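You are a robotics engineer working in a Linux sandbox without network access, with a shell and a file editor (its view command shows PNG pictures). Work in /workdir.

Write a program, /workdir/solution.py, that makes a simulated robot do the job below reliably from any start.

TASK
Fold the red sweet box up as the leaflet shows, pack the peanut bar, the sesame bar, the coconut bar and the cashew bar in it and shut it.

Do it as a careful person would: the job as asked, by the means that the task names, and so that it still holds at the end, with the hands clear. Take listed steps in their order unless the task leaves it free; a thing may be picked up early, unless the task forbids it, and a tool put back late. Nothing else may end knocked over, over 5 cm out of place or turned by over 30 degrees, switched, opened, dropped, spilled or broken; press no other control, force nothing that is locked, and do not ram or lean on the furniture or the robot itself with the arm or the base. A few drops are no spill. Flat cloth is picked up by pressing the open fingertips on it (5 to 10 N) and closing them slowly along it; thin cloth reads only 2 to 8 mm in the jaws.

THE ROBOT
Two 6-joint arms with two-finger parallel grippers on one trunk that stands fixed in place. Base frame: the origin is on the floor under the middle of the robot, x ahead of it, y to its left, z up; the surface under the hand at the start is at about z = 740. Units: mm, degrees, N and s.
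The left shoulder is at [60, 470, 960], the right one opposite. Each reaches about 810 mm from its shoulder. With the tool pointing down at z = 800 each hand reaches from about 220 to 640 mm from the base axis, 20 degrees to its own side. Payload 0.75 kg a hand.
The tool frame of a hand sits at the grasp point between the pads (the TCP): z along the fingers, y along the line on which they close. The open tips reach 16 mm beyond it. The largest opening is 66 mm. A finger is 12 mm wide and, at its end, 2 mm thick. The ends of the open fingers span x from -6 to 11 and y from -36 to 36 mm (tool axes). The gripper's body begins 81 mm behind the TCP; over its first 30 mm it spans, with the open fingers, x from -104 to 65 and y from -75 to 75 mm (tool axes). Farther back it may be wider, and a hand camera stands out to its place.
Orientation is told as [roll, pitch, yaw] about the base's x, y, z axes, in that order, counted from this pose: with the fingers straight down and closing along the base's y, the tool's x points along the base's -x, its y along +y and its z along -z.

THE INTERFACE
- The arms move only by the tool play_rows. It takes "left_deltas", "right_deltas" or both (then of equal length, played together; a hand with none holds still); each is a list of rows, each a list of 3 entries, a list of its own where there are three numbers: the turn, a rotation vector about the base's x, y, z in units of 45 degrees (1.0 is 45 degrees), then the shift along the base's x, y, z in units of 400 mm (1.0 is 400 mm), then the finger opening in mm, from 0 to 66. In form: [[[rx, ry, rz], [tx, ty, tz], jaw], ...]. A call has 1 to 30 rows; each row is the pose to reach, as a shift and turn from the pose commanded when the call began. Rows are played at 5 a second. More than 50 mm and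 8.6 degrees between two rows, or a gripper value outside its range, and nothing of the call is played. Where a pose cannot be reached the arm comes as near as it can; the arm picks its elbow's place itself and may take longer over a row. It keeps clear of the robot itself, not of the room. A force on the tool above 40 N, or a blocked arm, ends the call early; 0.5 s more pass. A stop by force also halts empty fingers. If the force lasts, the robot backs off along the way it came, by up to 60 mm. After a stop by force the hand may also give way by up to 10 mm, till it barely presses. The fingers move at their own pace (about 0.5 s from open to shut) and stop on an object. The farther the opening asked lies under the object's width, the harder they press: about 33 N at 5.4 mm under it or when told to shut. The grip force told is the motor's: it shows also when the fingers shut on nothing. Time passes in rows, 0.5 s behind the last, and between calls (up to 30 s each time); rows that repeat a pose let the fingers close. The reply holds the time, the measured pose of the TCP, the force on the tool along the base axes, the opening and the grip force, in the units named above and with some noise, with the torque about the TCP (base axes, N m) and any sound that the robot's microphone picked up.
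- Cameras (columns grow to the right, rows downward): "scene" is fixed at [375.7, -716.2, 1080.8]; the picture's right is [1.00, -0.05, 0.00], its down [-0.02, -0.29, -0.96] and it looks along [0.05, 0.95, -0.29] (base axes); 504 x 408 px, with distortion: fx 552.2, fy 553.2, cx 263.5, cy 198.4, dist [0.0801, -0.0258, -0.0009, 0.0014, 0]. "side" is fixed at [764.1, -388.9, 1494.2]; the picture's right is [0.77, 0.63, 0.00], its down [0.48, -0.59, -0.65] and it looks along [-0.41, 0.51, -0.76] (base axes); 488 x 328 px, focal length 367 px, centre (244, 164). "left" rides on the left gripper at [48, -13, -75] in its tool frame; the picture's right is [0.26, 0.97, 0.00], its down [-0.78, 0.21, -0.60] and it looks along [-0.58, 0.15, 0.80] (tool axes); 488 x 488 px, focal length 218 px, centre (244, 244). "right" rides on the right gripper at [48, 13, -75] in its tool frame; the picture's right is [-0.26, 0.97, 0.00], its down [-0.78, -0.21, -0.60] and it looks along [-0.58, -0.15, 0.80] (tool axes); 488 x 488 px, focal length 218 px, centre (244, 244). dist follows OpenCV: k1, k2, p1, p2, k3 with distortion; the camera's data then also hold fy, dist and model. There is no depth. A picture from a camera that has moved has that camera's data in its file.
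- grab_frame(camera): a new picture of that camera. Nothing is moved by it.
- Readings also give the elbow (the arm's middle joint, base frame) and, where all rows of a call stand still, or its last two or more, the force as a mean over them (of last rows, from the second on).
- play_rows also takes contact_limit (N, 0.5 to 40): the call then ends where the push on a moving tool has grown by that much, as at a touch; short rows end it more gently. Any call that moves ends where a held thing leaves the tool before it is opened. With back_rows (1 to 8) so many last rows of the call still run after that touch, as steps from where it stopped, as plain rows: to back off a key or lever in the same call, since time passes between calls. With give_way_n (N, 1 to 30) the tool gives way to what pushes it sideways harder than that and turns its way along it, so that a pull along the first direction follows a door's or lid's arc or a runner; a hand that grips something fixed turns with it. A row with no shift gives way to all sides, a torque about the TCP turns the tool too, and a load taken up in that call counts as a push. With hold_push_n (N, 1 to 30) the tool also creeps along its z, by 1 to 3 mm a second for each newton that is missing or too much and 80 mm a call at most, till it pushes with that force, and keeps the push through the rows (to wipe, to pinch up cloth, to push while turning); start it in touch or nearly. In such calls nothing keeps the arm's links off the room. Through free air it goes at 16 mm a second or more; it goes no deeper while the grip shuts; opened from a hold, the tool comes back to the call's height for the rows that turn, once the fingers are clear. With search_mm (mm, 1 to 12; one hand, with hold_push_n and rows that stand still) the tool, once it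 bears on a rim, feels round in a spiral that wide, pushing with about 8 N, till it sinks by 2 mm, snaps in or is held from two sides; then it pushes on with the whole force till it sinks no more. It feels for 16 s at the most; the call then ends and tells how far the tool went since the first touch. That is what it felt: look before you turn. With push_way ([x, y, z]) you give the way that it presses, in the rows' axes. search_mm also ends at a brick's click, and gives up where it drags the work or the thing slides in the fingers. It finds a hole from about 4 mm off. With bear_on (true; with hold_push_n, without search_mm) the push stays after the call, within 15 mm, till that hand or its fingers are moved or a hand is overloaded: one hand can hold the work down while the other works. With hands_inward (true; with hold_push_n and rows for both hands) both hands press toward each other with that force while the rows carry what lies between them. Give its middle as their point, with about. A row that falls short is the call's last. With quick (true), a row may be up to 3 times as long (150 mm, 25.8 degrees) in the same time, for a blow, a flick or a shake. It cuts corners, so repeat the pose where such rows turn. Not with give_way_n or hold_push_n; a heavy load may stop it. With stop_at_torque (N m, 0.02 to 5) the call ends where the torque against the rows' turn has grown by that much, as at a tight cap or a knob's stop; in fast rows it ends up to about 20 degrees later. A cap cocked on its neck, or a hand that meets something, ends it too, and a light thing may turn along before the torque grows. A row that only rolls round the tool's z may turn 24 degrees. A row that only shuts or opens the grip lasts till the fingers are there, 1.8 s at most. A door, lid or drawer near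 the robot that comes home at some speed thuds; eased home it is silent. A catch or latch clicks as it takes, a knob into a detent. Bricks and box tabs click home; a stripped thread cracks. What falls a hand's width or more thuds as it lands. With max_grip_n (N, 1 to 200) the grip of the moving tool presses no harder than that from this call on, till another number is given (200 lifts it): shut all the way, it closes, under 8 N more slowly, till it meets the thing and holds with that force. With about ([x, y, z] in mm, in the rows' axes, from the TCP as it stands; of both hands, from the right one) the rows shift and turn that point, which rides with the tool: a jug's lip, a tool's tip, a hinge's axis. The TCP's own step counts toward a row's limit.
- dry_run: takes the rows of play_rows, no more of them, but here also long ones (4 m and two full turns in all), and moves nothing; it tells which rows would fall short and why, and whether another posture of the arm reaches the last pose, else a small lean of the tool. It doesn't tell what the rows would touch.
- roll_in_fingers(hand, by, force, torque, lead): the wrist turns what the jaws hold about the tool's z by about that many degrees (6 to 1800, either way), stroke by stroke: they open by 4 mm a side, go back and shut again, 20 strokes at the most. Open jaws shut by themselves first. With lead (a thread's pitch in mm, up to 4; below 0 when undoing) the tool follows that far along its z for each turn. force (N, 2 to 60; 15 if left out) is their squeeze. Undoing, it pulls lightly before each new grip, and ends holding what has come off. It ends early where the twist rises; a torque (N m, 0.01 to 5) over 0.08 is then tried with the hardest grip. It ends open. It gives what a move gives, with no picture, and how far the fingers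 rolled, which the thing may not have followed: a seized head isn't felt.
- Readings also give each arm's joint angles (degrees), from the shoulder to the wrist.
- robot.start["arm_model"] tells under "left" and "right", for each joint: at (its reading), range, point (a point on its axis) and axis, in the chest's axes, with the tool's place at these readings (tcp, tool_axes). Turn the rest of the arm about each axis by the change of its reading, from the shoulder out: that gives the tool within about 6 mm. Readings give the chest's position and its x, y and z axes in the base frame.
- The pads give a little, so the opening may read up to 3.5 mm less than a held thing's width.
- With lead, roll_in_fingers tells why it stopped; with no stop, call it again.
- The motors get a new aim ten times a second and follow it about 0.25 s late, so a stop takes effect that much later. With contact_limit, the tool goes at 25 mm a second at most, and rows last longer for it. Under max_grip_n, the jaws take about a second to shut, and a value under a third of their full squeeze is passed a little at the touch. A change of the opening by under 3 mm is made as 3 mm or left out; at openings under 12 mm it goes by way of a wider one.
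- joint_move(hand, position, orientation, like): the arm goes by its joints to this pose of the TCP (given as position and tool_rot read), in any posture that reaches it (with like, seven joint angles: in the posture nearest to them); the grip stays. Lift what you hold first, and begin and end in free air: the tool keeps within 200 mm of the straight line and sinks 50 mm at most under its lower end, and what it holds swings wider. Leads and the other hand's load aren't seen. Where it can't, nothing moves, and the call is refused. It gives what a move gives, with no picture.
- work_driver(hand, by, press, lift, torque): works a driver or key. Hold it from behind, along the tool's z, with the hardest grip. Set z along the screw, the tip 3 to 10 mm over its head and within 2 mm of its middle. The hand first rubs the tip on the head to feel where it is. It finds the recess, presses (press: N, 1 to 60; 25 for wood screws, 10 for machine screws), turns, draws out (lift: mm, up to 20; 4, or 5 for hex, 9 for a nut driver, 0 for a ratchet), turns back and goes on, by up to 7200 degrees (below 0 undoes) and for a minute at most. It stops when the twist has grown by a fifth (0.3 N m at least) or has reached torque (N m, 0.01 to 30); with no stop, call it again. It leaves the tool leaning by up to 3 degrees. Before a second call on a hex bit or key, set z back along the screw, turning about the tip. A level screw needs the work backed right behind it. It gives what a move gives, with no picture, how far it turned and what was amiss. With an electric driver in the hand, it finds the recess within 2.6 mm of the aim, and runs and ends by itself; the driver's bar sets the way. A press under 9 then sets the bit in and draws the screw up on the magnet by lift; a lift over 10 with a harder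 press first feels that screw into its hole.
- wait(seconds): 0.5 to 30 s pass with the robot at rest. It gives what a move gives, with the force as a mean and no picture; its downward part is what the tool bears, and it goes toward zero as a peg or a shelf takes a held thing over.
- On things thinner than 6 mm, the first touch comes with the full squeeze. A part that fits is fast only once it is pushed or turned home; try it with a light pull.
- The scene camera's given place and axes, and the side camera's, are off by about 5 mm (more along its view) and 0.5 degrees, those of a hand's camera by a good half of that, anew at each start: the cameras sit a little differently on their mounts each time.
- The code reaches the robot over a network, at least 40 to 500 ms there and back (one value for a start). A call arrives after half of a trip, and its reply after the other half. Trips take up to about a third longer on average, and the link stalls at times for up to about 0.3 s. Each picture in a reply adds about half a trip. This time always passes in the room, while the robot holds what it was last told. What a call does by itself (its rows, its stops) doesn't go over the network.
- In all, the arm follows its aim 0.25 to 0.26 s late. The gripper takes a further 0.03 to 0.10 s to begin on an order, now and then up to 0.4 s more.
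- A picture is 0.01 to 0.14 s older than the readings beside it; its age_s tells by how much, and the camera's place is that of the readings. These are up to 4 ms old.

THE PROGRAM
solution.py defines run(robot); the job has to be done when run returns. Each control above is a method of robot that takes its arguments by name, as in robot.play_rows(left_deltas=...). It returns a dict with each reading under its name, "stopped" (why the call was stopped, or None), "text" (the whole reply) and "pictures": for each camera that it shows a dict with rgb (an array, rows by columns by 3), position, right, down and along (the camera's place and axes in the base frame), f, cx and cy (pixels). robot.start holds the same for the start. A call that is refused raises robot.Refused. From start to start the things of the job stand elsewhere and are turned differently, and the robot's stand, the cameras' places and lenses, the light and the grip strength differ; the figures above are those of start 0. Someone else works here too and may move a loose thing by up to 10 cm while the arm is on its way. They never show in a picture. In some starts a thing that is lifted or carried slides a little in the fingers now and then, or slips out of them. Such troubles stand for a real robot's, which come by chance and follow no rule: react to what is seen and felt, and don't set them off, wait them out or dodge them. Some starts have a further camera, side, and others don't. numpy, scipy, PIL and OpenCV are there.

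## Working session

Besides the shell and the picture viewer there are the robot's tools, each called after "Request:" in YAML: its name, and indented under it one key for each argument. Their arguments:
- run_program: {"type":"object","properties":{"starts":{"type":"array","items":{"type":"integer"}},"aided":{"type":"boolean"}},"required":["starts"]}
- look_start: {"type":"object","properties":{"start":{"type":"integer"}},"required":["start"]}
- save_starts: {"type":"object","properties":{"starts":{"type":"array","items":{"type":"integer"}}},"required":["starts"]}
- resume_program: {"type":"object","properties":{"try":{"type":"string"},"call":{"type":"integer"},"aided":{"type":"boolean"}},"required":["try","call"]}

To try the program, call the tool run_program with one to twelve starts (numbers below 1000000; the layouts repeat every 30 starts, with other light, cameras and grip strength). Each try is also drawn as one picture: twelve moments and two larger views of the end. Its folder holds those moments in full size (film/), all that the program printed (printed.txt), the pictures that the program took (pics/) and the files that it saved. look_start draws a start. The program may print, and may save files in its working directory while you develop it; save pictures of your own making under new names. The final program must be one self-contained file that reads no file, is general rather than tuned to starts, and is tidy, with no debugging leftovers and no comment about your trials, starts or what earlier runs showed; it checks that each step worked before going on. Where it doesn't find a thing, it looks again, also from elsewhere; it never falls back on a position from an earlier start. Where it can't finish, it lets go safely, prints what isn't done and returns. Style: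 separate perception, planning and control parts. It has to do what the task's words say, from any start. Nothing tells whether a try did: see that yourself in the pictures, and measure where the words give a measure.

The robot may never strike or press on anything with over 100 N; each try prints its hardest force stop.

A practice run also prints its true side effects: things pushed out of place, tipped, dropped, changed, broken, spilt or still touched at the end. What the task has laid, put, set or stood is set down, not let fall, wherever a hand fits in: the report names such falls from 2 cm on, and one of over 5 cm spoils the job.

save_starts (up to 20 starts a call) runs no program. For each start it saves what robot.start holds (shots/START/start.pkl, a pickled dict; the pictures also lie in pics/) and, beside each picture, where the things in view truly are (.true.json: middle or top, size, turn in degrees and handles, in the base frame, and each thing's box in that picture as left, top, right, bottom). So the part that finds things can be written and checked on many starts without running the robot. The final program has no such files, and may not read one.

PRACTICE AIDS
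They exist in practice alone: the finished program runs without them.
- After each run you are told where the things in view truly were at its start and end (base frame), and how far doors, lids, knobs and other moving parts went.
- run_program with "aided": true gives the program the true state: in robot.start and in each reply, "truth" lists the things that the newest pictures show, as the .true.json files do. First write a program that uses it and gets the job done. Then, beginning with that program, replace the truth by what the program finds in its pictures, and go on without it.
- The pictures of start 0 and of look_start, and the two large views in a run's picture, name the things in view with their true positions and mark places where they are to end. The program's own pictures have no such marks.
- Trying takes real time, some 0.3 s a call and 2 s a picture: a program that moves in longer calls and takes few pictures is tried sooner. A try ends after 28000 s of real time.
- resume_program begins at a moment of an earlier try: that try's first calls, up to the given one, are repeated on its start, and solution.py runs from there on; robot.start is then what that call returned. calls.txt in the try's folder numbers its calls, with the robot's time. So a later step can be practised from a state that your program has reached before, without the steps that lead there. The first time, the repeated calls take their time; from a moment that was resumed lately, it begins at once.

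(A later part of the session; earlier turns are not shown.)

```bash
cd /workdir && ./fk.sh 5,2 10,17 | head -8; ./build.sh clean; wc solution.py; cat src/00_head.py src/70_job.py
```

```text
5 p 3 drags 1 carry 2 ['END n=623 t=1342 cpu=28'] [] 
2 p 2 drags 1 carry 2 ['END n=607 t=1320 cpu=25'] [] 
10 p 1 drags 3 carry 2 ['END n=625 t=1350 cpu=25'] [] 
17 p 3 drags 1 carry 2 ['END n=624 t=1343 cpu=27'] [] 
('lock_front', 'approach', 'left', 'hand') 4 starts; worst [(-2, '10'), (-2, '17'), (-2, '2')]
('lock_front', 'leave', 'left', 'hand') 4 starts; worst [(-13, '10'), (-13, '17'), (-13, '2')]
('move_bar', 'lay_down', 'left', 'bar') 1 starts; worst [(-4, '5'), (-3, '5')]
('move_bar', 'lay_down', 'right', 'bar') 3 starts; worst [(-4, '10'), (-4, '17'), (-4, '2')]
  2425  15123 120688 solution.py
"""Fold the red sweet box as the leaflet shows, pack the four bars in it and shut it.

Parts: models (box, hand, arm), perception, control, planning, the job.
Units: mm, degrees, N.  Box axes: u towards the lid, v to the left, w up.
"""
from contextlib import suppress

import cv2
import numpy as np
from scipy.ndimage import map_coordinates
from scipy.optimize import minimize
from scipy.spatial import cKDTree
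from scipy.spatial.transform import Rotation

HANDS = ("left", "right")
SIGN = {"left": 1, "right": -1}
OTHER = {"left": "right", "right": "left"}
TABLE = 740.0
UP = np.array([0.0, 0.0, 1.0])
DOWNWARD = np.diag([-1.0, 1.0, -1.0])
FLIP = np.array([1.0, -1.0, 1.0])
DEG = np.pi / 180


class Trouble(Exception):
    """An action did not go as planned."""


SETBACKS = (Trouble, ValueError)  # the second is what numpy raises when a fit has nothing to go on


def vec(*values):
    return np.array(values, float)


def unit(v):
    return np.asarray(v, float) / np.linalg.norm(v)


def turn(rotvec):
    """Rotation matrix of a rotation vector given in degrees."""
    return cv2.Rodrigues(np.asarray(rotvec, float) * DEG)[0]


def turn_of(R):
    """Rotation vector, in degrees, of a rotation matrix."""
    return Rotation.from_matrix(R).as_rotvec(degrees=True)


def attitude(roll, pitch, yaw):
    return turn((0, 0, yaw)) @ turn((0, pitch, 0)) @ turn((roll, 0, 0)) @ DOWNWARD


def leaning(tilt, toward, yaw=0.0):
    """Axes of a hand that points down at this yaw and then leans its wrist towards a compass angle."""
    return turn(tilt * vec(-sind(toward), cosd(toward), 0)) @ attitude(0, 0, yaw)


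def squared_up(M):
    u, _, v = np.linalg.svd(np.asarray(M, float))
    return u @ v


def skew(v):
    return np.array([[0, -v[2], v[1]], [v[2], 0, -v[0]], [-v[1], v[0], 0]])


def wrap(angle, period=360.0):
    return (angle + period / 2) % period - period / 2


def lattice(xs, ys, z):
    """Points over all pairs of these x and y, as an array of rows by columns by 3."""
    x, y = np.meshgrid(xs, ys)
    return np.stack([x, y, np.full(x.shape, float(z))], -1)


def cosd(a):
    return np.cos(a * DEG)


def sind(a):
    return np.sin(a * DEG)


class Skills(Folds):
    """Adds the handling of the bars, which are soft and are gripped lightly."""

    def hover(self, name, goal):
        """Bring a hand over a bar and see it from there; returns the grasp and where the bar is."""
        for _ in range(3):
            bar = self.bars[name]
            grasp = choose_grasp(self.world, bar, goal, self.room(but=name), tried=self.tried)
            if not grasp:
                raise Trouble(f"no hand can take the {name}")
            self.tried.append(grasp.taking(bar))
            self.travel(grasp.hand, grasp.taking(bar).shifted(45 * UP), within=4)
            found = find_bar(self.box, [self.rig.view(grasp.hand), self.rig.view("scene")], name, bar)
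            if not found:
                raise Trouble(f"the {name} is not where it was")
            self.bars[name] = found
            if found.off(bar) < 15:
                return grasp, found
        raise Trouble(f"the {name} does not lie still")

    def lay_down(self, hand, pose):
        width = self.rig.arms[hand].gap
        self.rig.move({hand: pose.shifted(3 * UP)}, 20, within=1.2)
        self.follow(hand, [pose.but(push=-3 * UP)], step=3)
        opened = pose.but(jaw=width + 7, load=None)
        self.rig.move({hand: [opened] * 3 + [opened.shifted(60 * UP)]}, 20, max_grip_n=200)

    def bring(self, name, grasp, goal, rise):
        """Carry the bar in a hand over its goal, see how it sits in the fingers, and lay it down.

        A bar from the front crosses the box's wall lengthwise, in line with its place.
        """
        rig, hand, into_box = self.rig, grasp.hand, goal().p[2] > TABLE
        above = UP * (47 if into_box else 28)
        over = grasp.laying(goal()).shifted(above + rise)
        if into_box and self.box.local(rig.pose(hand).at)[0] < -110 and hand == "left":
            self.travel(hand, over.shifted(-118 * self.box.R[:, 0]))
        self.travel(hand, over, within=4)
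        views = [rig.view(hand), rig.view("scene")]
        carried = Bar(*rig.pose(hand).at - grasp.HEIGHT * UP, goal().yaw)
        found = find_bar(self.box, views[:1], name, carried, 0.25)
        slid = carried.R[:, 0] * (carried.R[:, 0] @ (found.p - carried.p) if found and found.off(carried) < 30 else 0)
        self.world.update(views, [])
        place = grasp.laying(goal()).shifted(rise - slid)
        if place.shifted(above).off(rig.goal(hand)) > 6:
            self.travel(hand, place.shifted(above), within=4)
        self.lay_down(hand, place)

    def move_bar(self, name, goal):
        """Take a bar and lay it down; goal() tells where, as the box is then seen."""
        rig = self.rig
        grasp, bar = self.hover(name, goal())
        hand, take, held = grasp.hand, grasp.taking(bar), grasp.holding(bar)
        rig.move({hand: [take.shifted(18 * UP), take]}, 15, within=2)
        if rig.pose(hand).at[2] > take.at[2] + 5:
            raise Trouble(f"the fingers do not get down beside the {name}")
        rig.move({hand: [take.but(jaw=0)] * 7}, free=False, max_grip_n=5)
        width = rig.arms[hand].gap
        if np.abs(width - BAR[1:]).min() > 6:
            raise Trouble(f"the fingers missed the {name}")
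        del self.bars[name]
        try:
            rig.move({hand: held.shifted(26 * UP)}, 15)
            self.bring(name, grasp, goal, max(0, BAR[1] - 2 - width) / 2 * UP)
            bar = Bar(*goal().p, goal().yaw, fallen=bar.fallen)
        except Trouble as trouble:
            if abs(rig.arms[hand].gap - width) > 5:
                bar = Bar(*rig.pose(hand).at[:2], TABLE, bar.yaw, fallen=True)
                raise Trouble(f"the {name} slipped from the fingers") from trouble
            self.travel(hand, held.shifted(26 * UP))
            self.lay_down(hand, held)
            raise
        finally:
            self.bars[name] = bar

    def park(self, name, area, later):
        """Lay a bar on bare table outside the work area, from where it can be packed in the box as that is later."""
        bar, others = self.bars[name], np.vstack([BALL, *(b.outline() for n, b in self.bars.items() if n != name)])
        hands = [hand for hand in HANDS if best_grasp(self.world, hand, bar, bar, self.room())]
        spots = [spot for spot in parking_spots(bar, (area, self.cluttered, others[:, :2]), (22, 12, 34))
                 if any(SIGN[hand] * spot.p[1] > -100 for hand in hands)]
        for spot in spots[:20]:
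            if (choose_grasp(self.world, bar, spot, self.room())
                    and choose_grasp(self.world, spot, slot(later, 0), Room(later, others), 10)):
                return self.move_bar(name, lambda: spot)
        between_hands = Bar(310, 0, TABLE + CARD, 90)
        vacant = self.box["right side"] < 20 and cKDTree(others).query(between_hands.outline())[0].min() > 20
        if len(hands) == 1 and vacant:
            return self.move_bar(name, lambda: between_hands)
        raise Trouble(f"there is no room to put the {name} aside")


# ======================================================================= the job

class Job:
    """The steps in their order, each looked at before the next one."""

    PARTS = ("fold the box", "pack the four bars", "shut the lid")

    def __init__(self, robot):
        self.skills = Skills(Rig(robot))
        self.stations, self.to_do = [], self.PARTS

    @property
    def box(self):
        return self.skills.box

    def attempt(self, action, *arguments):
        """Run an action; if it goes wrong, let go.  Tells whether it ran to its end."""
        try:
            action(*arguments)
            return True
        except SETBACKS as trouble:
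            print(f"Trouble in {action.__name__}: {trouble}")
            self.skills.let_go()
            return False

    def insist(self, action, *arguments):
        """Run an action that has to succeed, three times at the most."""
        if not (self.attempt(action, *arguments) or self.attempt(action, *arguments)):
            action(*arguments)

    def achieve(self, least, action, *arguments, watch=(), slack=5):
        """Repeat an action, a little more strongly each time, until the creases are seen at these angles or more.

        After the strongest action they may lack slack degrees.
        """
        def short(by=0):
            return any(self.box[name] < angle - by for name, angle in least.items())

        creases, more = [name for name in (*least, *watch) if name in PANELS], 0
        for _ in range(8):
            if more > 2 or (more and not short()):
                break
            self.make_ready()
            more += self.attempt(action, *arguments, more)
            self.insist(self.skills.look, creases)
            if short():
                self.insist(self.skills.look, creases, True)
        if short(slack) or not more:
            raise Trouble("these creases do not stay folded: " + ", ".join(least))

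    def make_ready(self):
        """Get the bars out of the way and the box to its place, also when someone has moved either."""
        skills, station = self.skills, self.stations[0]
        for _ in range(24):
            area = work_area(self.box, self.stations)
            near = cKDTree(area)
            in_the_way = [name for name, bar in skills.bars.items() if len(self.stations) > 1
                          and near.query(bar.outline()[:, :2])[0].min() < 10]
            if in_the_way:
                skills.let_go()
                if not self.attempt(skills.park, in_the_way[0], area, self.stations[-1].box):
                    self.insist(skills.survey)
            elif not station.holds(self.box):
                skills.let_go()
                self.attempt(skills.carry if self.box["right side"] > 60 else skills.drag, station.place)
            else:
                return
            self.insist(skills.look)
        raise Trouble("the box cannot be brought to a place where it can be folded")

    def fold(self):
        skills, self.stations = self.skills, stations(self.box)
        for hand in HANDS:
            self.achieve({hand + " side": 10}, skills.break_edge, hand)
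        for hand in ("right", "left"):
            self.achieve({hand + " side": 78}, skills.raise_side, hand, watch=(hand + " front ear", hand + " back ear"))
        for hand in HANDS:
            self.achieve({hand + " front ear": 62, hand + " back ear": 62}, skills.fold_ears, hand)
        del self.stations[0]
        self.achieve({"front": 13}, skills.tip_base)
        self.achieve({"curl": 45}, skills.crease_inner_wall, watch=("front", "inner"))
        self.achieve({"front": 42}, skills.raise_front, watch=("inner",))
        for _ in range(3):
            self.achieve({"front": 82}, skills.lock_front, watch=("top", "inner"))
            if skills.rig.clicked:
                break
        for name, angle in (("front", 89.3), ("top", 86), ("inner", 93), ("left side", 89), ("right side", 89),
                            ("left front ear", 89.5), ("right front ear", 89.5)):
            skills.world.expect(name, angle, 1)
        self.achieve({"back": 32}, skills.raise_back, watch=("lid", "flap"))
        del self.stations[0]
        for side in HANDS:
            self.achieve({side + " wing": 50}, skills.fold_wing, side, watch=("back", "lid"))
            self.achieve({side + " wing": 90}, skills.double_wing, side, watch=("back", "lid"))
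        self.achieve({"flap": 48}, skills.fold_flap, watch=("back", "lid"))

    def inside(self):
        """The bars that are seen inside the box, with their places across it."""
        spots = {name: self.box.local(self.skills.bars[name].p) for name in self.skills.seen}
        return {name: v for name, (u, v, w) in spots.items() if abs(u) < 45 and abs(v) < 88 and w < 25}

    def pack(self):
        """Lay the bars in one by one; one that falls into the box is laid anew if the fingers fit beside it."""
        skills, packed, tries = self.skills, {}, dict.fromkeys(HUES, 0)
        while len(packed) < len(HUES):
            name = next(name for name in HUES if name not in packed)
            if name not in skills.bars:
                self.insist(skills.survey)
            tries[name] += 1
            if name not in skills.bars or tries[name] > 8:
                raise Trouble(f"the {name} " + ("cannot be packed" if name in skills.bars else "is not to be seen"))
            self.make_ready()
            v = free_slot(packed.values())
            moved = self.attempt(skills.move_bar, name, lambda: slot(self.box, v))
            self.insist(skills.look, ("back", "lid"))
            if not moved or name not in skills.seen:
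                self.insist(skills.survey)
            inside = self.inside()
            cramped = name in inside and (tries[name] > 3 or finger_room(skills.bars[name], skills.room(but=name)) < 7)
            if moved or cramped:
                packed[name] = v
            packed = {n: inside.get(n, v) for n, v in packed.items() if n in inside or n not in skills.seen}

    def shut(self):
        self.achieve({"back": 80, "lid": 80}, self.skills.shut_lid, watch=("flap",), slack=0)

    def run(self):
        self.skills.get_bearings()
        for k, part in enumerate((self.fold, self.pack, self.shut)):
            self.to_do = self.PARTS[k:]
            part()


def run(robot):
    rig = Rig(robot)
    blanks = find_blank([rig.view(name, robot.start["pictures"][name]) for name in ("scene", *HANDS)])
    job = Job(Mirror(robot) if blanks and blanks[0].p[1] > 0 else robot)
    try:
        job.run()
        print("The box is folded, packed and shut.")
    except SETBACKS as trouble:
        print(f"Giving up, because {trouble}. Not done: {', '.join(job.to_do)}.")
        try:
            job.skills.stand_back()
        except SETBACKS as further:
            print(f"A hand could not draw back: {further}")
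```

Request:
run_program:
  starts: [90,91,92,93,94,95,96,97,98,99,100,101]

```text
start 90: the program ran to its end; ended at 1394 s after 723 calls; force stops 0; side effects: none; picture: runs/064_start90/film.png
truly, at the start (base frame, mm): red sweet box middle [389.0, 109.0, 742.0], turned -70.0 degrees; peanut bar middle [467.0, 295.0, 750.0], turned -4.0 degrees; red sweet box inside top [391.0, 110.0, 743.0], turned -70.0 degrees; sesame bar middle [582.0, 400.0, 748.0], turned -69.0 degrees; coconut bar middle [348.0, -155.0, 748.0], turned 168.0 degrees; cashew bar middle [483.0, -179.0, 748.0], turned -119.0 degrees; red sweet box left back ear middle [424.0, 252.0, 742.0], turned to 0.0 degrees (shut 90.0, open 0.0); red sweet box left lid wing middle [504.0, 271.0, 741.0], turned to -0.0 degrees (shut 90.0, open 0.0); yellow dumpling middle [436.0, 512.0, 759.0], turned 123.0 degrees; white dumpling middle [378.0, 514.0, 759.0], turned 52.0 degrees; red sweet box left side middle [347.0, 224.0, 742.0], turned to -0.0 degrees (shut 90.0, open 0.0); yellow dumpling middle [493.0, 513.0, 759.0], turned 42.0 degrees; white dumpling middle [320.0, 512.0, 759.0], turned -51.0 degrees; red sweet box right front ear middle [352.0, -34.0, 741.0], turned to 0.0 degrees (shut 90.0, open 0.0); red sweet box inner wall middle [267.0, 64.0, 742.0], turned to 0.0 degrees (shut 90.0, open 0.0); yellow dumpling middle [436.0, 571.0, 759.0], turned -157.0 degrees
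truly, at the end (base frame, mm): red sweet box middle [339.0, 2.0, 741.0], turned -7.0 degrees; peanut bar middle [407.0, -4.0, 751.0], turned 85.0 degrees; red sweet box inside top [339.0, 3.0, 743.0], turned -7.0 degrees; sesame bar middle [270.0, 14.0, 751.0], turned -102.0 degrees; coconut bar middle [367.0, 1.0, 751.0], turned 86.0 degrees; cashew bar middle [319.0, 5.0, 751.0], turned -96.0 degrees; red sweet box wall top middle [332.0, -58.0, 783.0], turned to 88.8 degrees (shut 90.0, open 0.0); red sweet box front wall middle [332.0, -61.0, 762.0], turned to 89.3 degrees (shut 90.0, open 0.0); red sweet box back wall middle [346.0, 65.0, 762.0], turned to 87.0 degrees (shut 90.0, open 0.0); red sweet box inner wall middle [333.0, -54.0, 763.0], turned to 90.2 degrees (shut 90.0, open 0.0); red sweet box lid flap middle [333.0, -49.0, 764.0], turned to 85.2 degrees (shut 90.0, open 0.0); red sweet box left back ear middle [268.0, 70.0, 762.0], turned to 89.3 degrees (shut 90.0, open 0.0); red sweet box right front ear middle [408.0, -66.0, 762.0], turned to 89.5 degrees (shut 90.0, open 0.0); red sweet box left front ear middle [257.0, -49.0, 762.0], turned to 89.5 degrees (shut 90.0, open 0.0); red sweet box right back ear middle [424.0, 52.0, 762.0], turned to 89.3 degrees (shut 90.0, open 0.0); red sweet box lid middle [340.0, 9.0, 781.0], turned to 94.3 degrees (shut 90.0, open 0.0)
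truly, parts that move: red sweet box left back ear turns from 90 (shut) to 0 (open) degrees: 0 at the start, -28.3 to 136.2 on the way, 89.3 at the end; red sweet box left lid wing turns from 90 (shut) to 0 (open) degrees: -0 at the start, -0 to 161.2 on the way, 94.1 at the end; red sweet box left side turns from 90 (shut) to 0 (open) degrees: -0 at the start, -0 to 146.6 on the way, 89.7 at the end; red sweet box right front ear turns from 90 (shut) to 0 (open) degrees: 0 at the start, -27.5 to 136 on the way, 89.5 at the end; red sweet box inner wall turns from 90 (shut) to 0 (open) degrees: 0 at the start, 0 to 131.6 on the way, 90.2 at the end; red sweet box right side turns from 90 (shut) to 0 (open) degrees: 0 at the start, 0 to 145.8 on the way, 89.2 at the end; red sweet box wall top turns from 90 (shut) to 0 (open) degrees: 0 at the start, 0 to 93.9 on the way, 88.8 at the end; red sweet box front wall turns from 90 (shut) to 0 (open) degrees: -0 at the start, -0.1 to 90.7 on the way, 89.3 at the end
The box is folded, packed and shut.

start 91: the program ran to its end; ended at 1405 s after 715 calls; force stops 1, the hardest at 40 N; side effects: bar peanut on the floor; bar sesame on the floor; bar coconut on the floor; bar cashew on the floor; picture: runs/064_start91/film.png
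truly, at the start (base frame, mm): red sweet box middle [365.0, 93.0, 741.0], turned -101.0 degrees; peanut bar middle [340.0, 356.0, 748.0], turned 173.0 degrees; red sweet box inside top [367.0, 93.0, 743.0], turned -101.0 degrees; sesame bar middle [462.0, 325.0, 748.0], turned -95.0 degrees; coconut bar middle [343.0, -159.0, 748.0], turned -91.0 degrees; cashew bar middle [431.0, -179.0, 748.0], turned -107.0 degrees; red sweet box right side middle [342.0, -27.0, 741.0], turned to 0.0 degrees (shut 90.0, open 0.0); red sweet box right back ear middle [423.0, -42.0, 741.0], turned to 0.0 degrees (shut 90.0, open 0.0); red sweet box right front ear middle [259.0, -10.0, 741.0], turned to -0.0 degrees (shut 90.0, open 0.0); red sweet box right lid wing middle [505.0, -48.0, 741.0], turned to 0.0 degrees (shut 90.0, open 0.0); red sweet box back wall middle [447.0, 77.0, 741.0], turned to -0.0 degrees (shut 90.0, open 0.0); red sweet box front wall middle [284.0, 109.0, 741.0], turned to -0.0 degrees (shut 90.0, open 0.0); red sweet box wall top middle [260.0, 114.0, 741.0], turned to -0.0 degrees (shut 90.0, open 0.0); red sweet box inner wall middle [237.0, 118.0, 741.0], turned to 0.0 degrees (shut 90.0, open 0.0); red sweet box lid middle [524.0, 62.0, 741.0], turned to -0.0 degrees (shut 90.0, open 0.0); red sweet box left side middle [389.0, 213.0, 741.0], turned to 0.0 degrees (shut 90.0, open 0.0)
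truly, at the end (base frame, mm): red sweet box middle [330.0, -446.0, 68.0], turned 35.0 degrees; peanut bar middle [401.0, -433.0, 8.0], turned -53.0 degrees; red sweet box inside top [331.0, -448.0, 68.0], turned 35.0 degrees; sesame bar middle [279.0, -536.0, 8.0], turned 112.0 degrees; coconut bar middle [336.0, -476.0, 8.0], turned 133.0 degrees; cashew bar middle [317.0, -510.0, 8.0], turned 129.0 degrees; leaflet middle [776.0, 29.0, 873.0], turned -90.0 degrees
truly, parts that move: red sweet box right side turns from 90 (shut) to 0 (open) degrees: 0 at the start, 0 to 143.4 on the way, 89.3 at the end; red sweet box right back ear turns from 90 (shut) to 0 (open) degrees: 0 at the start, -20.7 to 136.1 on the way, 80.6 at the end; red sweet box right front ear turns from 90 (shut) to 0 (open) degrees: -0 at the start, -20.8 to 135.9 on the way, 89.5 at the end; red sweet box right lid wing turns from 90 (shut) to 0 (open) degrees: 0 at the start, -0.2 to 166.7 on the way, 96.4 at the end; red sweet box back wall turns from 90 (shut) to 0 (open) degrees: -0 at the start, -0.2 to 90.7 on the way, 23.9 at the end; red sweet box front wall turns from 90 (shut) to 0 (open) degrees: -0 at the start, -0.1 to 90.7 on the way, 89.3 at the end; red sweet box wall top turns from 90 (shut) to 0 (open) degrees: -0 at the start, -0 to 93.9 on the way, 89.6 at the end; red sweet box inner wall turns from 90 (shut) to 0 (open) degrees: 0 at the start, 0 to 129.2 on the way, 90 at the end
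Trouble in shut_lid: stopped in row 3 (right hand): the force on the tool passed its limit at 40 N (the readings are from after the stop); the commanded pose is now the measured one
Trouble in look: the box cannot be seen
Trouble in look: the box cannot be seen
Giving up, because the box cannot be seen. Not done: shut the lid.

start 92: the program ran to its end; ended at 1331 s after 693 calls; force stops 0; side effects: none; picture: runs/064_start92/film.png
truly, at the start (base frame, mm): red sweet box middle [380.0, -21.0, 741.0], turned -91.0 degrees; peanut bar middle [338.0, 253.0, 748.0], turned -105.0 degrees; red sweet box inside top [381.0, -21.0, 743.0], turned -91.0 degrees; sesame bar middle [489.0, 209.0, 748.0], turned 85.0 degrees; coconut bar middle [281.0, -263.0, 748.0], turned 62.0 degrees; cashew bar middle [376.0, -287.0, 748.0], turned 52.0 degrees; red sweet box left front ear middle [298.0, 103.0, 741.0], turned to -0.0 degrees (shut 90.0, open 0.0); red sweet box left side middle [383.0, 101.0, 741.0], turned to 0.0 degrees (shut 90.0, open 0.0); red sweet box left back ear middle [465.0, 98.0, 741.0], turned to 0.0 degrees (shut 90.0, open 0.0); red sweet box right front ear middle [292.0, -141.0, 741.0], turned to -0.0 degrees (shut 90.0, open 0.0); red sweet box front wall middle [296.0, -19.0, 741.0], turned to -0.0 degrees (shut 90.0, open 0.0); red sweet box wall top middle [273.0, -19.0, 741.0], turned to -0.0 degrees (shut 90.0, open 0.0); red sweet box right side middle [377.0, -144.0, 741.0], turned to 0.0 degrees (shut 90.0, open 0.0); red sweet box inner wall middle [249.0, -18.0, 741.0], turned to 0.0 degrees (shut 90.0, open 0.0); red sweet box back wall middle [463.0, -24.0, 741.0], turned to -0.0 degrees (shut 90.0,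 open 0.0); red sweet box right back ear middle [459.0, -145.0, 741.0], turned to 0.0 degrees (shut 90.0, open 0.0)
truly, at the end (base frame, mm): red sweet box middle [342.0, 1.0, 741.0], turned -174.0 degrees; peanut bar middle [410.0, 7.0, 751.0], turned -79.0 degrees; red sweet box inside top [342.0, -1.0, 743.0], turned -174.0 degrees; sesame bar middle [273.0, -10.0, 751.0], turned 96.0 degrees; coconut bar middle [372.0, 4.0, 751.0], turned 96.0 degrees; cashew bar middle [323.0, -3.0, 751.0], turned 97.0 degrees; red sweet box wall top middle [335.0, 60.0, 783.0], turned to 89.8 degrees (shut 90.0, open 0.0); red sweet box front wall middle [335.0, 64.0, 762.0], turned to 89.3 degrees (shut 90.0, open 0.0); red sweet box back wall middle [349.0, -62.0, 762.0], turned to 87.1 degrees (shut 90.0, open 0.0); red sweet box inner wall middle [336.0, 57.0, 762.0], turned to 89.2 degrees (shut 90.0, open 0.0); red sweet box lid flap middle [336.0, 52.0, 762.0], turned to 84.6 degrees (shut 90.0, open 0.0); red sweet box left front ear middle [411.0, 69.0, 762.0], turned to 89.5 degrees (shut 90.0, open 0.0); red sweet box right back ear middle [271.0, -67.0, 762.0], turned to 89.3 degrees (shut 90.0, open 0.0); red sweet box right front ear middle [260.0, 52.0, 762.0], turned to 89.5 degrees (shut 90.0, open 0.0); red sweet box left back ear middle [427.0, -49.0, 762.0], turned to 89.3 degrees (shut 90.0, open 0.0); red sweet box lid middle [343.0, -6.0, 781.0], turned to 94.9 degrees (shut 90.0, open 0.0)
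truly, parts that move: red sweet box left front ear turns from 90 (shut) to 0 (open) degrees: -0 at the start, -54 to 136.7 on the way, 89.5 at the end; red sweet box left side turns from 90 (shut) to 0 (open) degrees: 0 at the start, 0 to 153.1 on the way, 89.4 at the end; red sweet box left back ear turns from 90 (shut) to 0 (open) degrees: 0 at the start, -54 to 135.7 on the way, 89.3 at the end; red sweet box right front ear turns from 90 (shut) to 0 (open) degrees: -0 at the start, -39.1 to 136.6 on the way, 89.5 at the end; red sweet box front wall turns from 90 (shut) to 0 (open) degrees: -0 at the start, -0.1 to 90.7 on the way, 89.3 at the end; red sweet box wall top turns from 90 (shut) to 0 (open) degrees: -0 at the start, -0 to 94 on the way, 89.8 at the end; red sweet box right side turns from 90 (shut) to 0 (open) degrees: 0 at the start, 0 to 149.1 on the way, 89.4 at the end; red sweet box inner wall turns from 90 (shut) to 0 (open) degrees: 0 at the start, 0 to 129.7 on the way, 89.2 at the end
The box is folded, packed and shut.

start 93: the program ran to its end; ended at 1356 s after 695 calls; force stops 0; side effects: none; picture: runs/064_start93/film.png
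truly, at the start (base frame, mm): red sweet box middle [359.0, 85.0, 741.0], turned -92.0 degrees; peanut bar middle [429.0, 305.0, 748.0], turned -80.0 degrees; red sweet box inside top [361.0, 85.0, 743.0], turned -92.0 degrees; sesame bar middle [528.0, 328.0, 748.0], turned 161.0 degrees; coconut bar middle [351.0, -112.0, 748.0], turned 160.0 degrees; cashew bar middle [455.0, -186.0, 748.0], turned 124.0 degrees; red sweet box right side middle [354.0, -37.0, 741.0], turned to 0.0 degrees (shut 90.0, open 0.0); red sweet box right front ear middle [269.0, -33.0, 741.0], turned to -0.0 degrees (shut 90.0, open 0.0); red sweet box right back ear middle [437.0, -40.0, 741.0], turned to 0.0 degrees (shut 90.0, open 0.0); red sweet box front wall middle [276.0, 88.0, 741.0], turned to -0.0 degrees (shut 90.0, open 0.0); red sweet box back wall middle [442.0, 81.0, 741.0], turned to -0.0 degrees (shut 90.0, open 0.0); red sweet box wall top middle [252.0, 89.0, 741.0], turned to -0.0 degrees (shut 90.0, open 0.0); red sweet box right lid wing middle [518.0, -34.0, 741.0], turned to 0.0 degrees (shut 90.0, open 0.0); red sweet box inner wall middle [229.0, 90.0, 741.0], turned to 0.0 degrees (shut 90.0, open 0.0); yellow dumpling middle [436.0, 512.0, 759.0], turned 123.0 degrees; white dumpling middle [378.0, 514.0, 759.0], turned 52.0 degrees
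truly, at the end (base frame, mm): red sweet box middle [343.0, 0.0, 741.0], turned -8.0 degrees; peanut bar middle [408.0, -9.0, 751.0], turned -98.0 degrees; red sweet box inside top [343.0, 2.0, 743.0], turned -8.0 degrees; sesame bar middle [278.0, 10.0, 751.0], turned 80.0 degrees; coconut bar middle [371.0, -2.0, 751.0], turned 84.0 degrees; cashew bar middle [325.0, 6.0, 751.0], turned 82.0 degrees; red sweet box wall top middle [335.0, -59.0, 783.0], turned to 88.6 degrees (shut 90.0, open 0.0); red sweet box front wall middle [334.0, -62.0, 762.0], turned to 89.2 degrees (shut 90.0, open 0.0); red sweet box back wall middle [351.0, 63.0, 762.0], turned to 87.0 degrees (shut 90.0, open 0.0); red sweet box inner wall middle [335.0, -55.0, 763.0], turned to 90.4 degrees (shut 90.0, open 0.0); red sweet box left back ear middle [273.0, 70.0, 762.0], turned to 89.3 degrees (shut 90.0, open 0.0); red sweet box lid flap middle [336.0, -51.0, 765.0], turned to 85.6 degrees (shut 90.0, open 0.0); red sweet box right front ear middle [410.0, -69.0, 762.0], turned to 89.5 degrees (shut 90.0, open 0.0); red sweet box left front ear middle [259.0, -48.0, 762.0], turned to 89.5 degrees (shut 90.0, open 0.0); red sweet box right back ear middle [429.0, 48.0, 762.0], turned to 89.3 degrees (shut 90.0, open 0.0); red sweet box lid middle [344.0, 7.0, 782.0], turned to 93.8 degrees (shut 90.0, open 0.0)
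truly, parts that move: red sweet box right side turns from 90 (shut) to 0 (open) degrees: 0 at the start, 0 to 147.9 on the way, 89.1 at the end; red sweet box right front ear turns from 90 (shut) to 0 (open) degrees: -0 at the start, -34.2 to 135.8 on the way, 89.5 at the end; red sweet box right back ear turns from 90 (shut) to 0 (open) degrees: 0 at the start, -34.1 to 136.1 on the way, 89.3 at the end; red sweet box front wall turns from 90 (shut) to 0 (open) degrees: -0 at the start, -0.1 to 90.7 on the way, 89.2 at the end; red sweet box back wall turns from 90 (shut) to 0 (open) degrees: -0 at the start, -0.2 to 90.7 on the way, 87 at the end; red sweet box wall top turns from 90 (shut) to 0 (open) degrees: -0 at the start, -0 to 94 on the way, 88.6 at the end; red sweet box right lid wing turns from 90 (shut) to 0 (open) degrees: 0 at the start, -0.4 to 155.6 on the way, 88.3 at the end; red sweet box inner wall turns from 90 (shut) to 0 (open) degrees: 0 at the start, 0 to 128.5 on the way, 90.4 at the end
The box is folded, packed and shut.

start 94: the program ran to its end; ended at 1515 s after 727 calls; force stops 0; side effects: none; picture: runs/064_start94/film.png
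truly, at the start (base frame, mm): red sweet box middle [355.0, 31.0, 742.0], turned -52.0 degrees; peanut bar middle [275.0, 225.0, 748.0], turned -10.0 degrees; red sweet box inside top [357.0, 32.0, 743.0], turned -52.0 degrees; sesame bar middle [330.0, 362.0, 748.0], turned -143.0 degrees; coconut bar middle [242.0, -190.0, 748.0], turned 16.0 degrees; cashew bar middle [519.0, -247.0, 748.0], turned -169.0 degrees; red sweet box right front ear middle [365.0, -117.0, 742.0], turned to -0.0 degrees (shut 90.0, open 0.0); red sweet box front wall middle [290.0, -21.0, 742.0], turned to -0.0 degrees (shut 90.0, open 0.0); red sweet box wall top middle [271.0, -36.0, 742.0], turned to 0.0 degrees (shut 90.0, open 0.0); red sweet box left back ear middle [344.0, 178.0, 742.0], turned to 0.0 degrees (shut 90.0, open 0.0); red sweet box left lid wing middle [414.0, 221.0, 742.0], turned to 0.0 degrees (shut 90.0, open 0.0); red sweet box right side middle [431.0, -65.0, 742.0], turned to -0.0 degrees (shut 90.0, open 0.0); red sweet box inner wall middle [253.0, -50.0, 742.0], turned to 0.0 degrees (shut 90.0, open 0.0); red sweet box left side middle [279.0, 127.0, 742.0], turned to -0.0 degrees (shut 90.0, open 0.0); red sweet box right back ear middle [496.0, -13.0, 742.0], turned to 0.0 degrees (shut 90.0, open 0.0); red sweet box back wall middle [421.0, 83.0, 742.0], turned to -0.0 degrees (shut 90.0, open 0.0)
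truly, at the end (base frame, mm): red sweet box middle [342.0, -4.0, 741.0], turned -3.0 degrees; peanut bar middle [408.0, -9.0, 751.0], turned 89.0 degrees; red sweet box inside top [342.0, -2.0, 743.0], turned -3.0 degrees; sesame bar middle [278.0, 1.0, 751.0], turned -96.0 degrees; coconut bar middle [371.0, -3.0, 751.0], turned -88.0 degrees; cashew bar middle [324.0, -7.0, 751.0], turned -94.0 degrees; red sweet box wall top middle [339.0, -64.0, 783.0], turned to 88.1 degrees (shut 90.0, open 0.0); red sweet box front wall middle [339.0, -67.0, 762.0], turned to 89.2 degrees (shut 90.0, open 0.0); red sweet box back wall middle [346.0, 60.0, 762.0], turned to 87.0 degrees (shut 90.0, open 0.0); red sweet box inner wall middle [339.0, -60.0, 763.0], turned to 90.9 degrees (shut 90.0, open 0.0); red sweet box lid flap middle [340.0, -55.0, 763.0], turned to 85.0 degrees (shut 90.0, open 0.0); red sweet box left back ear middle [267.0, 60.0, 762.0], turned to 89.3 degrees (shut 90.0, open 0.0); red sweet box left front ear middle [263.0, -59.0, 762.0], turned to 89.5 degrees (shut 90.0, open 0.0); red sweet box right front ear middle [415.0, -67.0, 762.0], turned to 89.5 degrees (shut 90.0, open 0.0); red sweet box right back ear middle [424.0, 51.0, 762.0], turned to 89.3 degrees (shut 90.0, open 0.0); red sweet box lid middle [343.0, 3.0, 781.0], turned to 94.4 degrees (shut 90.0, open 0.0)
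truly, parts that move: red sweet box right front ear turns from 90 (shut) to 0 (open) degrees: -0 at the start, -21.6 to 136.2 on the way, 89.5 at the end; red sweet box front wall turns from 90 (shut) to 0 (open) degrees: -0 at the start, -0.1 to 90.8 on the way, 89.2 at the end; red sweet box wall top turns from 90 (shut) to 0 (open) degrees: 0 at the start, 0 to 93.9 on the way, 88.1 at the end; red sweet box left back ear turns from 90 (shut) to 0 (open) degrees: 0 at the start, -25.1 to 135.7 on the way, 89.3 at the end; red sweet box left lid wing turns from 90 (shut) to 0 (open) degrees: 0 at the start, -0.1 to 161.3 on the way, 94.9 at the end; red sweet box right side turns from 90 (shut) to 0 (open) degrees: -0 at the start, -0 to 143.7 on the way, 89.3 at the end; red sweet box inner wall turns from 90 (shut) to 0 (open) degrees: 0 at the start, 0 to 134.8 on the way, 90.9 at the end; red sweet box left side turns from 90 (shut) to 0 (open) degrees: -0 at the start, -0 to 145 on the way, 89.4 at the end
The box is folded, packed and shut.

start 95: the program ran to its end; ended at 1488 s after 775 calls; force stops 1, the hardest at 40 N; side effects: none; picture: runs/064_start95/film.png
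truly, at the start (base frame, mm): red sweet box middle [342.0, 26.0, 741.0], turned -118.0 degrees; peanut bar middle [287.0, 240.0, 748.0], turned -145.0 degrees; red sweet box inside top [343.0, 25.0, 743.0], turned -118.0 degrees; sesame bar middle [533.0, 224.0, 748.0], turned 130.0 degrees; coconut bar middle [378.0, -285.0, 748.0], turned -30.0 degrees; cashew bar middle [479.0, -199.0, 748.0], turned -173.0 degrees; red sweet box right lid wing middle [433.0, -151.0, 741.0], turned to 0.0 degrees (shut 90.0, open 0.0); red sweet box right back ear middle [356.0, -121.0, 741.0], turned to 0.0 degrees (shut 90.0, open 0.0); red sweet box left side middle [400.0, 133.0, 741.0], turned to 0.0 degrees (shut 90.0, open 0.0); red sweet box right side middle [284.0, -82.0, 741.0], turned to 0.0 degrees (shut 90.0, open 0.0); red sweet box lid middle [484.0, -51.0, 741.0], turned to -0.0 degrees (shut 90.0, open 0.0); red sweet box back wall middle [415.0, -14.0, 741.0], turned to -0.0 degrees (shut 90.0, open 0.0); red sweet box left front ear middle [325.0, 174.0, 741.0], turned to -0.0 degrees (shut 90.0, open 0.0); red sweet box left back ear middle [472.0, 94.0, 741.0], turned to 0.0 degrees (shut 90.0, open 0.0); yellow dumpling middle [443.0, 413.0, 759.0], turned 42.0 degrees; red sweet box lid flap middle [548.0, -86.0, 741.0], turned to 0.0 degrees (shut 90.0, open 0.0)
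truly, at the end (base frame, mm): red sweet box middle [340.0, -1.0, 741.0], turned -4.0 degrees; peanut bar middle [408.0, -5.0, 751.0], turned 89.0 degrees; red sweet box inside top [340.0, 1.0, 743.0], turned -4.0 degrees; coconut bar middle [368.0, 0.0, 751.0], turned -90.0 degrees; cashew bar middle [321.0, 0.0, 751.0], turned -94.0 degrees; red sweet box wall top middle [336.0, -61.0, 783.0], turned to 88.1 degrees (shut 90.0, open 0.0); red sweet box back wall middle [345.0, 62.0, 762.0], turned to 87.0 degrees (shut 90.0, open 0.0); red sweet box front wall middle [336.0, -64.0, 762.0], turned to 89.3 degrees (shut 90.0, open 0.0); red sweet box inner wall middle [336.0, -57.0, 763.0], turned to 90.9 degrees (shut 90.0, open 0.0); red sweet box lid flap middle [336.0, -52.0, 763.0], turned to 85.1 degrees (shut 90.0, open 0.0); red sweet box left back ear middle [266.0, 64.0, 762.0], turned to 89.3 degrees (shut 90.0, open 0.0); red sweet box right front ear middle [412.0, -66.0, 762.0], turned to 89.5 degrees (shut 90.0, open 0.0); red sweet box left front ear middle [260.0, -55.0, 762.0], turned to 89.5 degrees (shut 90.0, open 0.0); red sweet box right back ear middle [422.0, 53.0, 762.0], turned to 89.3 degrees (shut 90.0, open 0.0); red sweet box lid middle [341.0, 6.0, 781.0], turned to 94.3 degrees (shut 90.0, open 0.0); white dumpling middle [328.0, 414.0, 759.0], turned 52.0 degrees
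truly, parts that move: red sweet box right lid wing turns from 90 (shut) to 0 (open) degrees: 0 at the start, -0.4 to 162 on the way, 95.4 at the end; red sweet box right back ear turns from 90 (shut) to 0 (open) degrees: 0 at the start, -27 to 135.5 on the way, 89.3 at the end; red sweet box left side turns from 90 (shut) to 0 (open) degrees: 0 at the start, 0 to 148.8 on the way, 90.1 at the end; red sweet box right side turns from 90 (shut) to 0 (open) degrees: 0 at the start, 0 to 145.7 on the way, 89.3 at the end; red sweet box lid turns from 90 (shut) to 0 (open) degrees: -0 at the start, -0.1 to 94.3 on the way, 94.3 at the end; red sweet box back wall turns from 90 (shut) to 0 (open) degrees: -0 at the start, -0.2 to 90.7 on the way, 87 at the end; red sweet box left front ear turns from 90 (shut) to 0 (open) degrees: -0 at the start, -38 to 135.8 on the way, 89.5 at the end; red sweet box left back ear turns from 90 (shut) to 0 (open) degrees: 0 at the start, -37.9 to 135.8 on the way, 89.3 at the end
Trouble in lock_front: stopped in row 3 (left hand): the force on the tool passed its limit at 40 N (the readings are from after the stop); the commanded pose is now the measured one
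The box is folded, packed and shut.

start 96: the program ran to its end; ended at 1836 s after 801 calls; force stops 0; side effects: none; picture: runs/064_start96/film.png
truly, at the start (base frame, mm): red sweet box middle [346.0, 89.0, 742.0], turned -118.0 degrees; peanut bar middle [360.0, 399.0, 748.0], turned 79.0 degrees; red sweet box inside top [348.0, 88.0, 743.0], turned -118.0 degrees; sesame bar middle [237.0, 364.0, 748.0], turned 91.0 degrees; coconut bar middle [307.0, -167.0, 748.0], turned 125.0 degrees; cashew bar middle [420.0, -109.0, 751.0], turned 132.0 degrees; red sweet box right side middle [290.0, -20.0, 742.0], turned to -0.0 degrees (shut 90.0, open 0.0); red sweet box right back ear middle [363.0, -58.0, 742.0], turned to 0.0 degrees (shut 90.0, open 0.0); red sweet box right front ear middle [215.0, 20.0, 742.0], turned to -0.0 degrees (shut 90.0, open 0.0); red sweet box left front ear middle [327.0, 236.0, 741.0], turned to 0.0 degrees (shut 90.0, open 0.0); red sweet box back wall middle [420.0, 50.0, 742.0], turned to 0.0 degrees (shut 90.0, open 0.0); red sweet box right lid wing middle [440.0, -86.0, 741.0], turned to -0.0 degrees (shut 90.0, open 0.0); red sweet box left side middle [403.0, 197.0, 741.0], turned to 0.0 degrees (shut 90.0, open 0.0); red sweet box front wall middle [272.0, 127.0, 742.0], turned to 0.0 degrees (shut 90.0, open 0.0); red sweet box wall top middle [251.0, 138.0, 742.0], turned to 0.0 degrees (shut 90.0, open 0.0); red sweet box inner wall middle [230.0, 149.0, 742.0], turned to 0.0 degrees (shut 90.0, open 0.0)
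truly, at the end (base frame, mm): red sweet box middle [343.0, 1.0, 741.0], turned -6.0 degrees; peanut bar middle [411.0, 0.0, 751.0], turned 88.0 degrees; red sweet box inside top [343.0, 2.0, 743.0], turned -6.0 degrees; sesame bar middle [276.0, 7.0, 751.0], turned 82.0 degrees; coconut bar middle [373.0, -3.0, 751.0], turned 85.0 degrees; cashew bar middle [324.0, 9.0, 751.0], turned -96.0 degrees; red sweet box wall top middle [337.0, -59.0, 783.0], turned to 88.6 degrees (shut 90.0, open 0.0); red sweet box front wall middle [337.0, -62.0, 762.0], turned to 89.3 degrees (shut 90.0, open 0.0); red sweet box back wall middle [349.0, 64.0, 762.0], turned to 87.1 degrees (shut 90.0, open 0.0); red sweet box inner wall middle [337.0, -55.0, 763.0], turned to 90.4 degrees (shut 90.0, open 0.0); red sweet box lid flap middle [338.0, -50.0, 762.0], turned to 84.4 degrees (shut 90.0, open 0.0); red sweet box left back ear middle [271.0, 68.0, 762.0], turned to 89.3 degrees (shut 90.0, open 0.0); red sweet box right front ear middle [413.0, -66.0, 762.0], turned to 89.5 degrees (shut 90.0, open 0.0); red sweet box left front ear middle [261.0, -51.0, 762.0], turned to 89.5 degrees (shut 90.0, open 0.0); red sweet box right back ear middle [427.0, 52.0, 762.0], turned to 89.3 degrees (shut 90.0, open 0.0); red sweet box lid middle [344.0, 8.0, 780.0], turned to 95.1 degrees (shut 90.0, open 0.0)
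truly, parts that move: red sweet box right side turns from 90 (shut) to 0 (open) degrees: -0 at the start, -0 to 145.9 on the way, 89.4 at the end; red sweet box right back ear turns from 90 (shut) to 0 (open) degrees: 0 at the start, -27.6 to 135.2 on the way, 89.3 at the end; red sweet box right front ear turns from 90 (shut) to 0 (open) degrees: -0 at the start, -27.6 to 135.3 on the way, 89.5 at the end; red sweet box left front ear turns from 90 (shut) to 0 (open) degrees: 0 at the start, -37.2 to 135.9 on the way, 89.5 at the end; red sweet box back wall turns from 90 (shut) to 0 (open) degrees: 0 at the start, -0.2 to 90.7 on the way, 87.1 at the end; red sweet box right lid wing turns from 90 (shut) to 0 (open) degrees: -0 at the start, -0.2 to 160 on the way, 94.4 at the end; red sweet box left side turns from 90 (shut) to 0 (open) degrees: 0 at the start, 0 to 148.6 on the way, 89.4 at the end; red sweet box front wall turns from 90 (shut) to 0 (open) degrees: 0 at the start, -0.1 to 90.8 on the way, 89.3 at the end
Trouble in move_bar: the peanut bar slipped from the fingers
Trouble in move_bar: the right hand finds no free way to [402.   1. 797.]
Trouble in move_bar: the right hand finds no free way to [402.   1. 797.]
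The box is folded, packed and shut.

start 97: the program ran to its end; ended at 1448 s after 701 calls; force stops 0; side effects: none; picture: runs/064_start97/film.png
truly, at the start (base frame, mm): red sweet box middle [363.0, 121.0, 742.0], turned -109.0 degrees; peanut bar middle [457.0, 369.0, 748.0], turned 82.0 degrees; red sweet box inside top [364.0, 121.0, 743.0], turned -109.0 degrees; sesame bar middle [279.0, 307.0, 748.0], turned -139.0 degrees; coconut bar middle [277.0, -192.0, 748.0], turned -19.0 degrees; cashew bar middle [454.0, -88.0, 748.0], turned -159.0 degrees; red sweet box right side middle [324.0, 5.0, 742.0], turned to -0.0 degrees (shut 90.0, open 0.0); red sweet box right front ear middle [243.0, 33.0, 742.0], turned to -0.0 degrees (shut 90.0, open 0.0); red sweet box right back ear middle [402.0, -20.0, 742.0], turned to 0.0 degrees (shut 90.0, open 0.0); red sweet box front wall middle [284.0, 148.0, 742.0], turned to -0.1 degrees (shut 90.0, open 0.0); red sweet box wall top middle [261.0, 155.0, 742.0], turned to 0.0 degrees (shut 90.0, open 0.0); red sweet box inner wall middle [239.0, 163.0, 742.0], turned to 0.0 degrees (shut 90.0, open 0.0); red sweet box back wall middle [442.0, 95.0, 742.0], turned to -0.0 degrees (shut 90.0, open 0.0); red sweet box right lid wing middle [482.0, -37.0, 742.0], turned to 0.0 degrees (shut 90.0, open 0.0); red sweet box left side middle [401.0, 237.0, 742.0], turned to -0.0 degrees (shut 90.0, open 0.0); red sweet box left front ear middle [321.0, 264.0, 742.0], turned to -0.0 degrees (shut 90.0, open 0.0)
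truly, at the end (base frame, mm): red sweet box middle [337.0, 7.0, 741.0], turned -7.0 degrees; peanut bar middle [406.0, 4.0, 751.0], turned 85.0 degrees; red sweet box inside top [337.0, 9.0, 743.0], turned -7.0 degrees; sesame bar middle [274.0, 19.0, 751.0], turned -97.0 degrees; cashew bar middle [319.0, 13.0, 751.0], turned -97.0 degrees; red sweet box wall top middle [330.0, -52.0, 783.0], turned to 88.9 degrees (shut 90.0, open 0.0); red sweet box front wall middle [329.0, -55.0, 762.0], turned to 89.2 degrees (shut 90.0, open 0.0); red sweet box back wall middle [345.0, 70.0, 762.0], turned to 86.9 degrees (shut 90.0, open 0.0); red sweet box inner wall middle [330.0, -48.0, 763.0], turned to 90.1 degrees (shut 90.0, open 0.0); red sweet box lid flap middle [331.0, -44.0, 766.0], turned to 86.1 degrees (shut 90.0, open 0.0); red sweet box left back ear middle [267.0, 76.0, 762.0], turned to 89.3 degrees (shut 90.0, open 0.0); red sweet box right front ear middle [405.0, -61.0, 762.0], turned to 89.5 degrees (shut 90.0, open 0.0); red sweet box left front ear middle [254.0, -43.0, 762.0], turned to 89.5 degrees (shut 90.0, open 0.0); red sweet box right back ear middle [422.0, 57.0, 762.0], turned to 89.3 degrees (shut 90.0, open 0.0); red sweet box lid middle [338.0, 14.0, 782.0], turned to 93.3 degrees (shut 90.0, open 0.0); red sweet box left lid wing middle [243.0, 23.0, 767.0], turned to 97.3 degrees (shut 90.0, open 0.0)
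truly, parts that move: red sweet box right side turns from 90 (shut) to 0 (open) degrees: -0 at the start, -0 to 145.5 on the way, 89.1 at the end; red sweet box right front ear turns from 90 (shut) to 0 (open) degrees: -0 at the start, -26.4 to 136.5 on the way, 89.5 at the end; red sweet box right back ear turns from 90 (shut) to 0 (open) degrees: 0 at the start, -26.4 to 135.5 on the way, 89.3 at the end; red sweet box front wall turns from 90 (shut) to 0 (open) degrees: -0.1 at the start, -0.1 to 90.7 on the way, 89.2 at the end; red sweet box wall top turns from 90 (shut) to 0 (open) degrees: 0 at the start, 0 to 93.9 on the way, 88.9 at the end; red sweet box inner wall turns from 90 (shut) to 0 (open) degrees: 0 at the start, 0 to 128.5 on the way, 90.1 at the end; red sweet box back wall turns from 90 (shut) to 0 (open) degrees: -0 at the start, -0.2 to 90.7 on the way, 86.9 at the end; red sweet box right lid wing turns from 90 (shut) to 0 (open) degrees: 0 at the start, -0.2 to 163.2 on the way, 96.6 at the end
The box is folded, packed and shut.

start 98: the program ran to its end; ended at 1367 s after 695 calls; force stops 0; side effects: none; picture: runs/064_start98/film.png
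truly, at the start (base frame, mm): red sweet box middle [413.0, 86.0, 742.0], turned -157.0 degrees; peanut bar middle [277.0, 374.0, 748.0], turned -94.0 degrees; red sweet box inside top [414.0, 85.0, 743.0], turned -157.0 degrees; sesame bar middle [458.0, 350.0, 748.0], turned 40.0 degrees; coconut bar middle [417.0, -222.0, 748.0], turned 44.0 degrees; cashew bar middle [270.0, -119.0, 748.0], turned -73.0 degrees; red sweet box inner wall middle [362.0, 206.0, 742.0], turned to 0.0 degrees (shut 90.0, open 0.0); red sweet box wall top middle [371.0, 185.0, 742.0], turned to 0.0 degrees (shut 90.0, open 0.0); red sweet box front wall middle [380.0, 163.0, 742.0], turned to -0.0 degrees (shut 90.0, open 0.0); red sweet box left front ear middle [492.0, 212.0, 742.0], turned to -0.0 degrees (shut 90.0, open 0.0); white dumpling middle [378.0, 514.0, 759.0], turned 52.0 degrees; white dumpling middle [320.0, 512.0, 759.0], turned -51.0 degrees; yellow dumpling middle [436.0, 512.0, 759.0], turned 123.0 degrees; yellow dumpling middle [493.0, 513.0, 759.0], turned 42.0 degrees; red sweet box right back ear middle [333.0, -37.0, 742.0], turned to 0.0 degrees (shut 90.0, open 0.0); red sweet box right front ear middle [268.0, 117.0, 742.0], turned to -0.0 degrees (shut 90.0, open 0.0)
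truly, at the end (base frame, mm): red sweet box middle [333.0, 0.0, 741.0], turned -9.0 degrees; peanut bar middle [400.0, -6.0, 751.0], turned 83.0 degrees; red sweet box inside top [334.0, 2.0, 743.0], turned -9.0 degrees; sesame bar middle [270.0, 12.0, 751.0], turned 79.0 degrees; coconut bar middle [360.0, -2.0, 751.0], turned 83.0 degrees; cashew bar middle [316.0, 9.0, 751.0], turned -99.0 degrees; red sweet box wall top middle [324.0, -59.0, 783.0], turned to 89.6 degrees (shut 90.0, open 0.0); red sweet box front wall middle [324.0, -62.0, 762.0], turned to 89.3 degrees (shut 90.0, open 0.0); red sweet box back wall middle [343.0, 63.0, 762.0], turned to 87.1 degrees (shut 90.0, open 0.0); red sweet box right front ear middle [399.0, -71.0, 762.0], turned to 89.5 degrees (shut 90.0, open 0.0); red sweet box inner wall middle [325.0, -55.0, 762.0], turned to 89.4 degrees (shut 90.0, open 0.0); red sweet box left back ear middle [265.0, 71.0, 762.0], turned to 89.3 degrees (shut 90.0, open 0.0); red sweet box lid flap middle [325.0, -51.0, 760.0], turned to 83.4 degrees (shut 90.0, open 0.0); red sweet box left front ear middle [249.0, -47.0, 762.0], turned to 89.5 degrees (shut 90.0, open 0.0); red sweet box right back ear middle [420.0, 46.0, 762.0], turned to 89.3 degrees (shut 90.0, open 0.0); red sweet box lid middle [335.0, 7.0, 779.0], turned to 96.0 degrees (shut 90.0, open 0.0)
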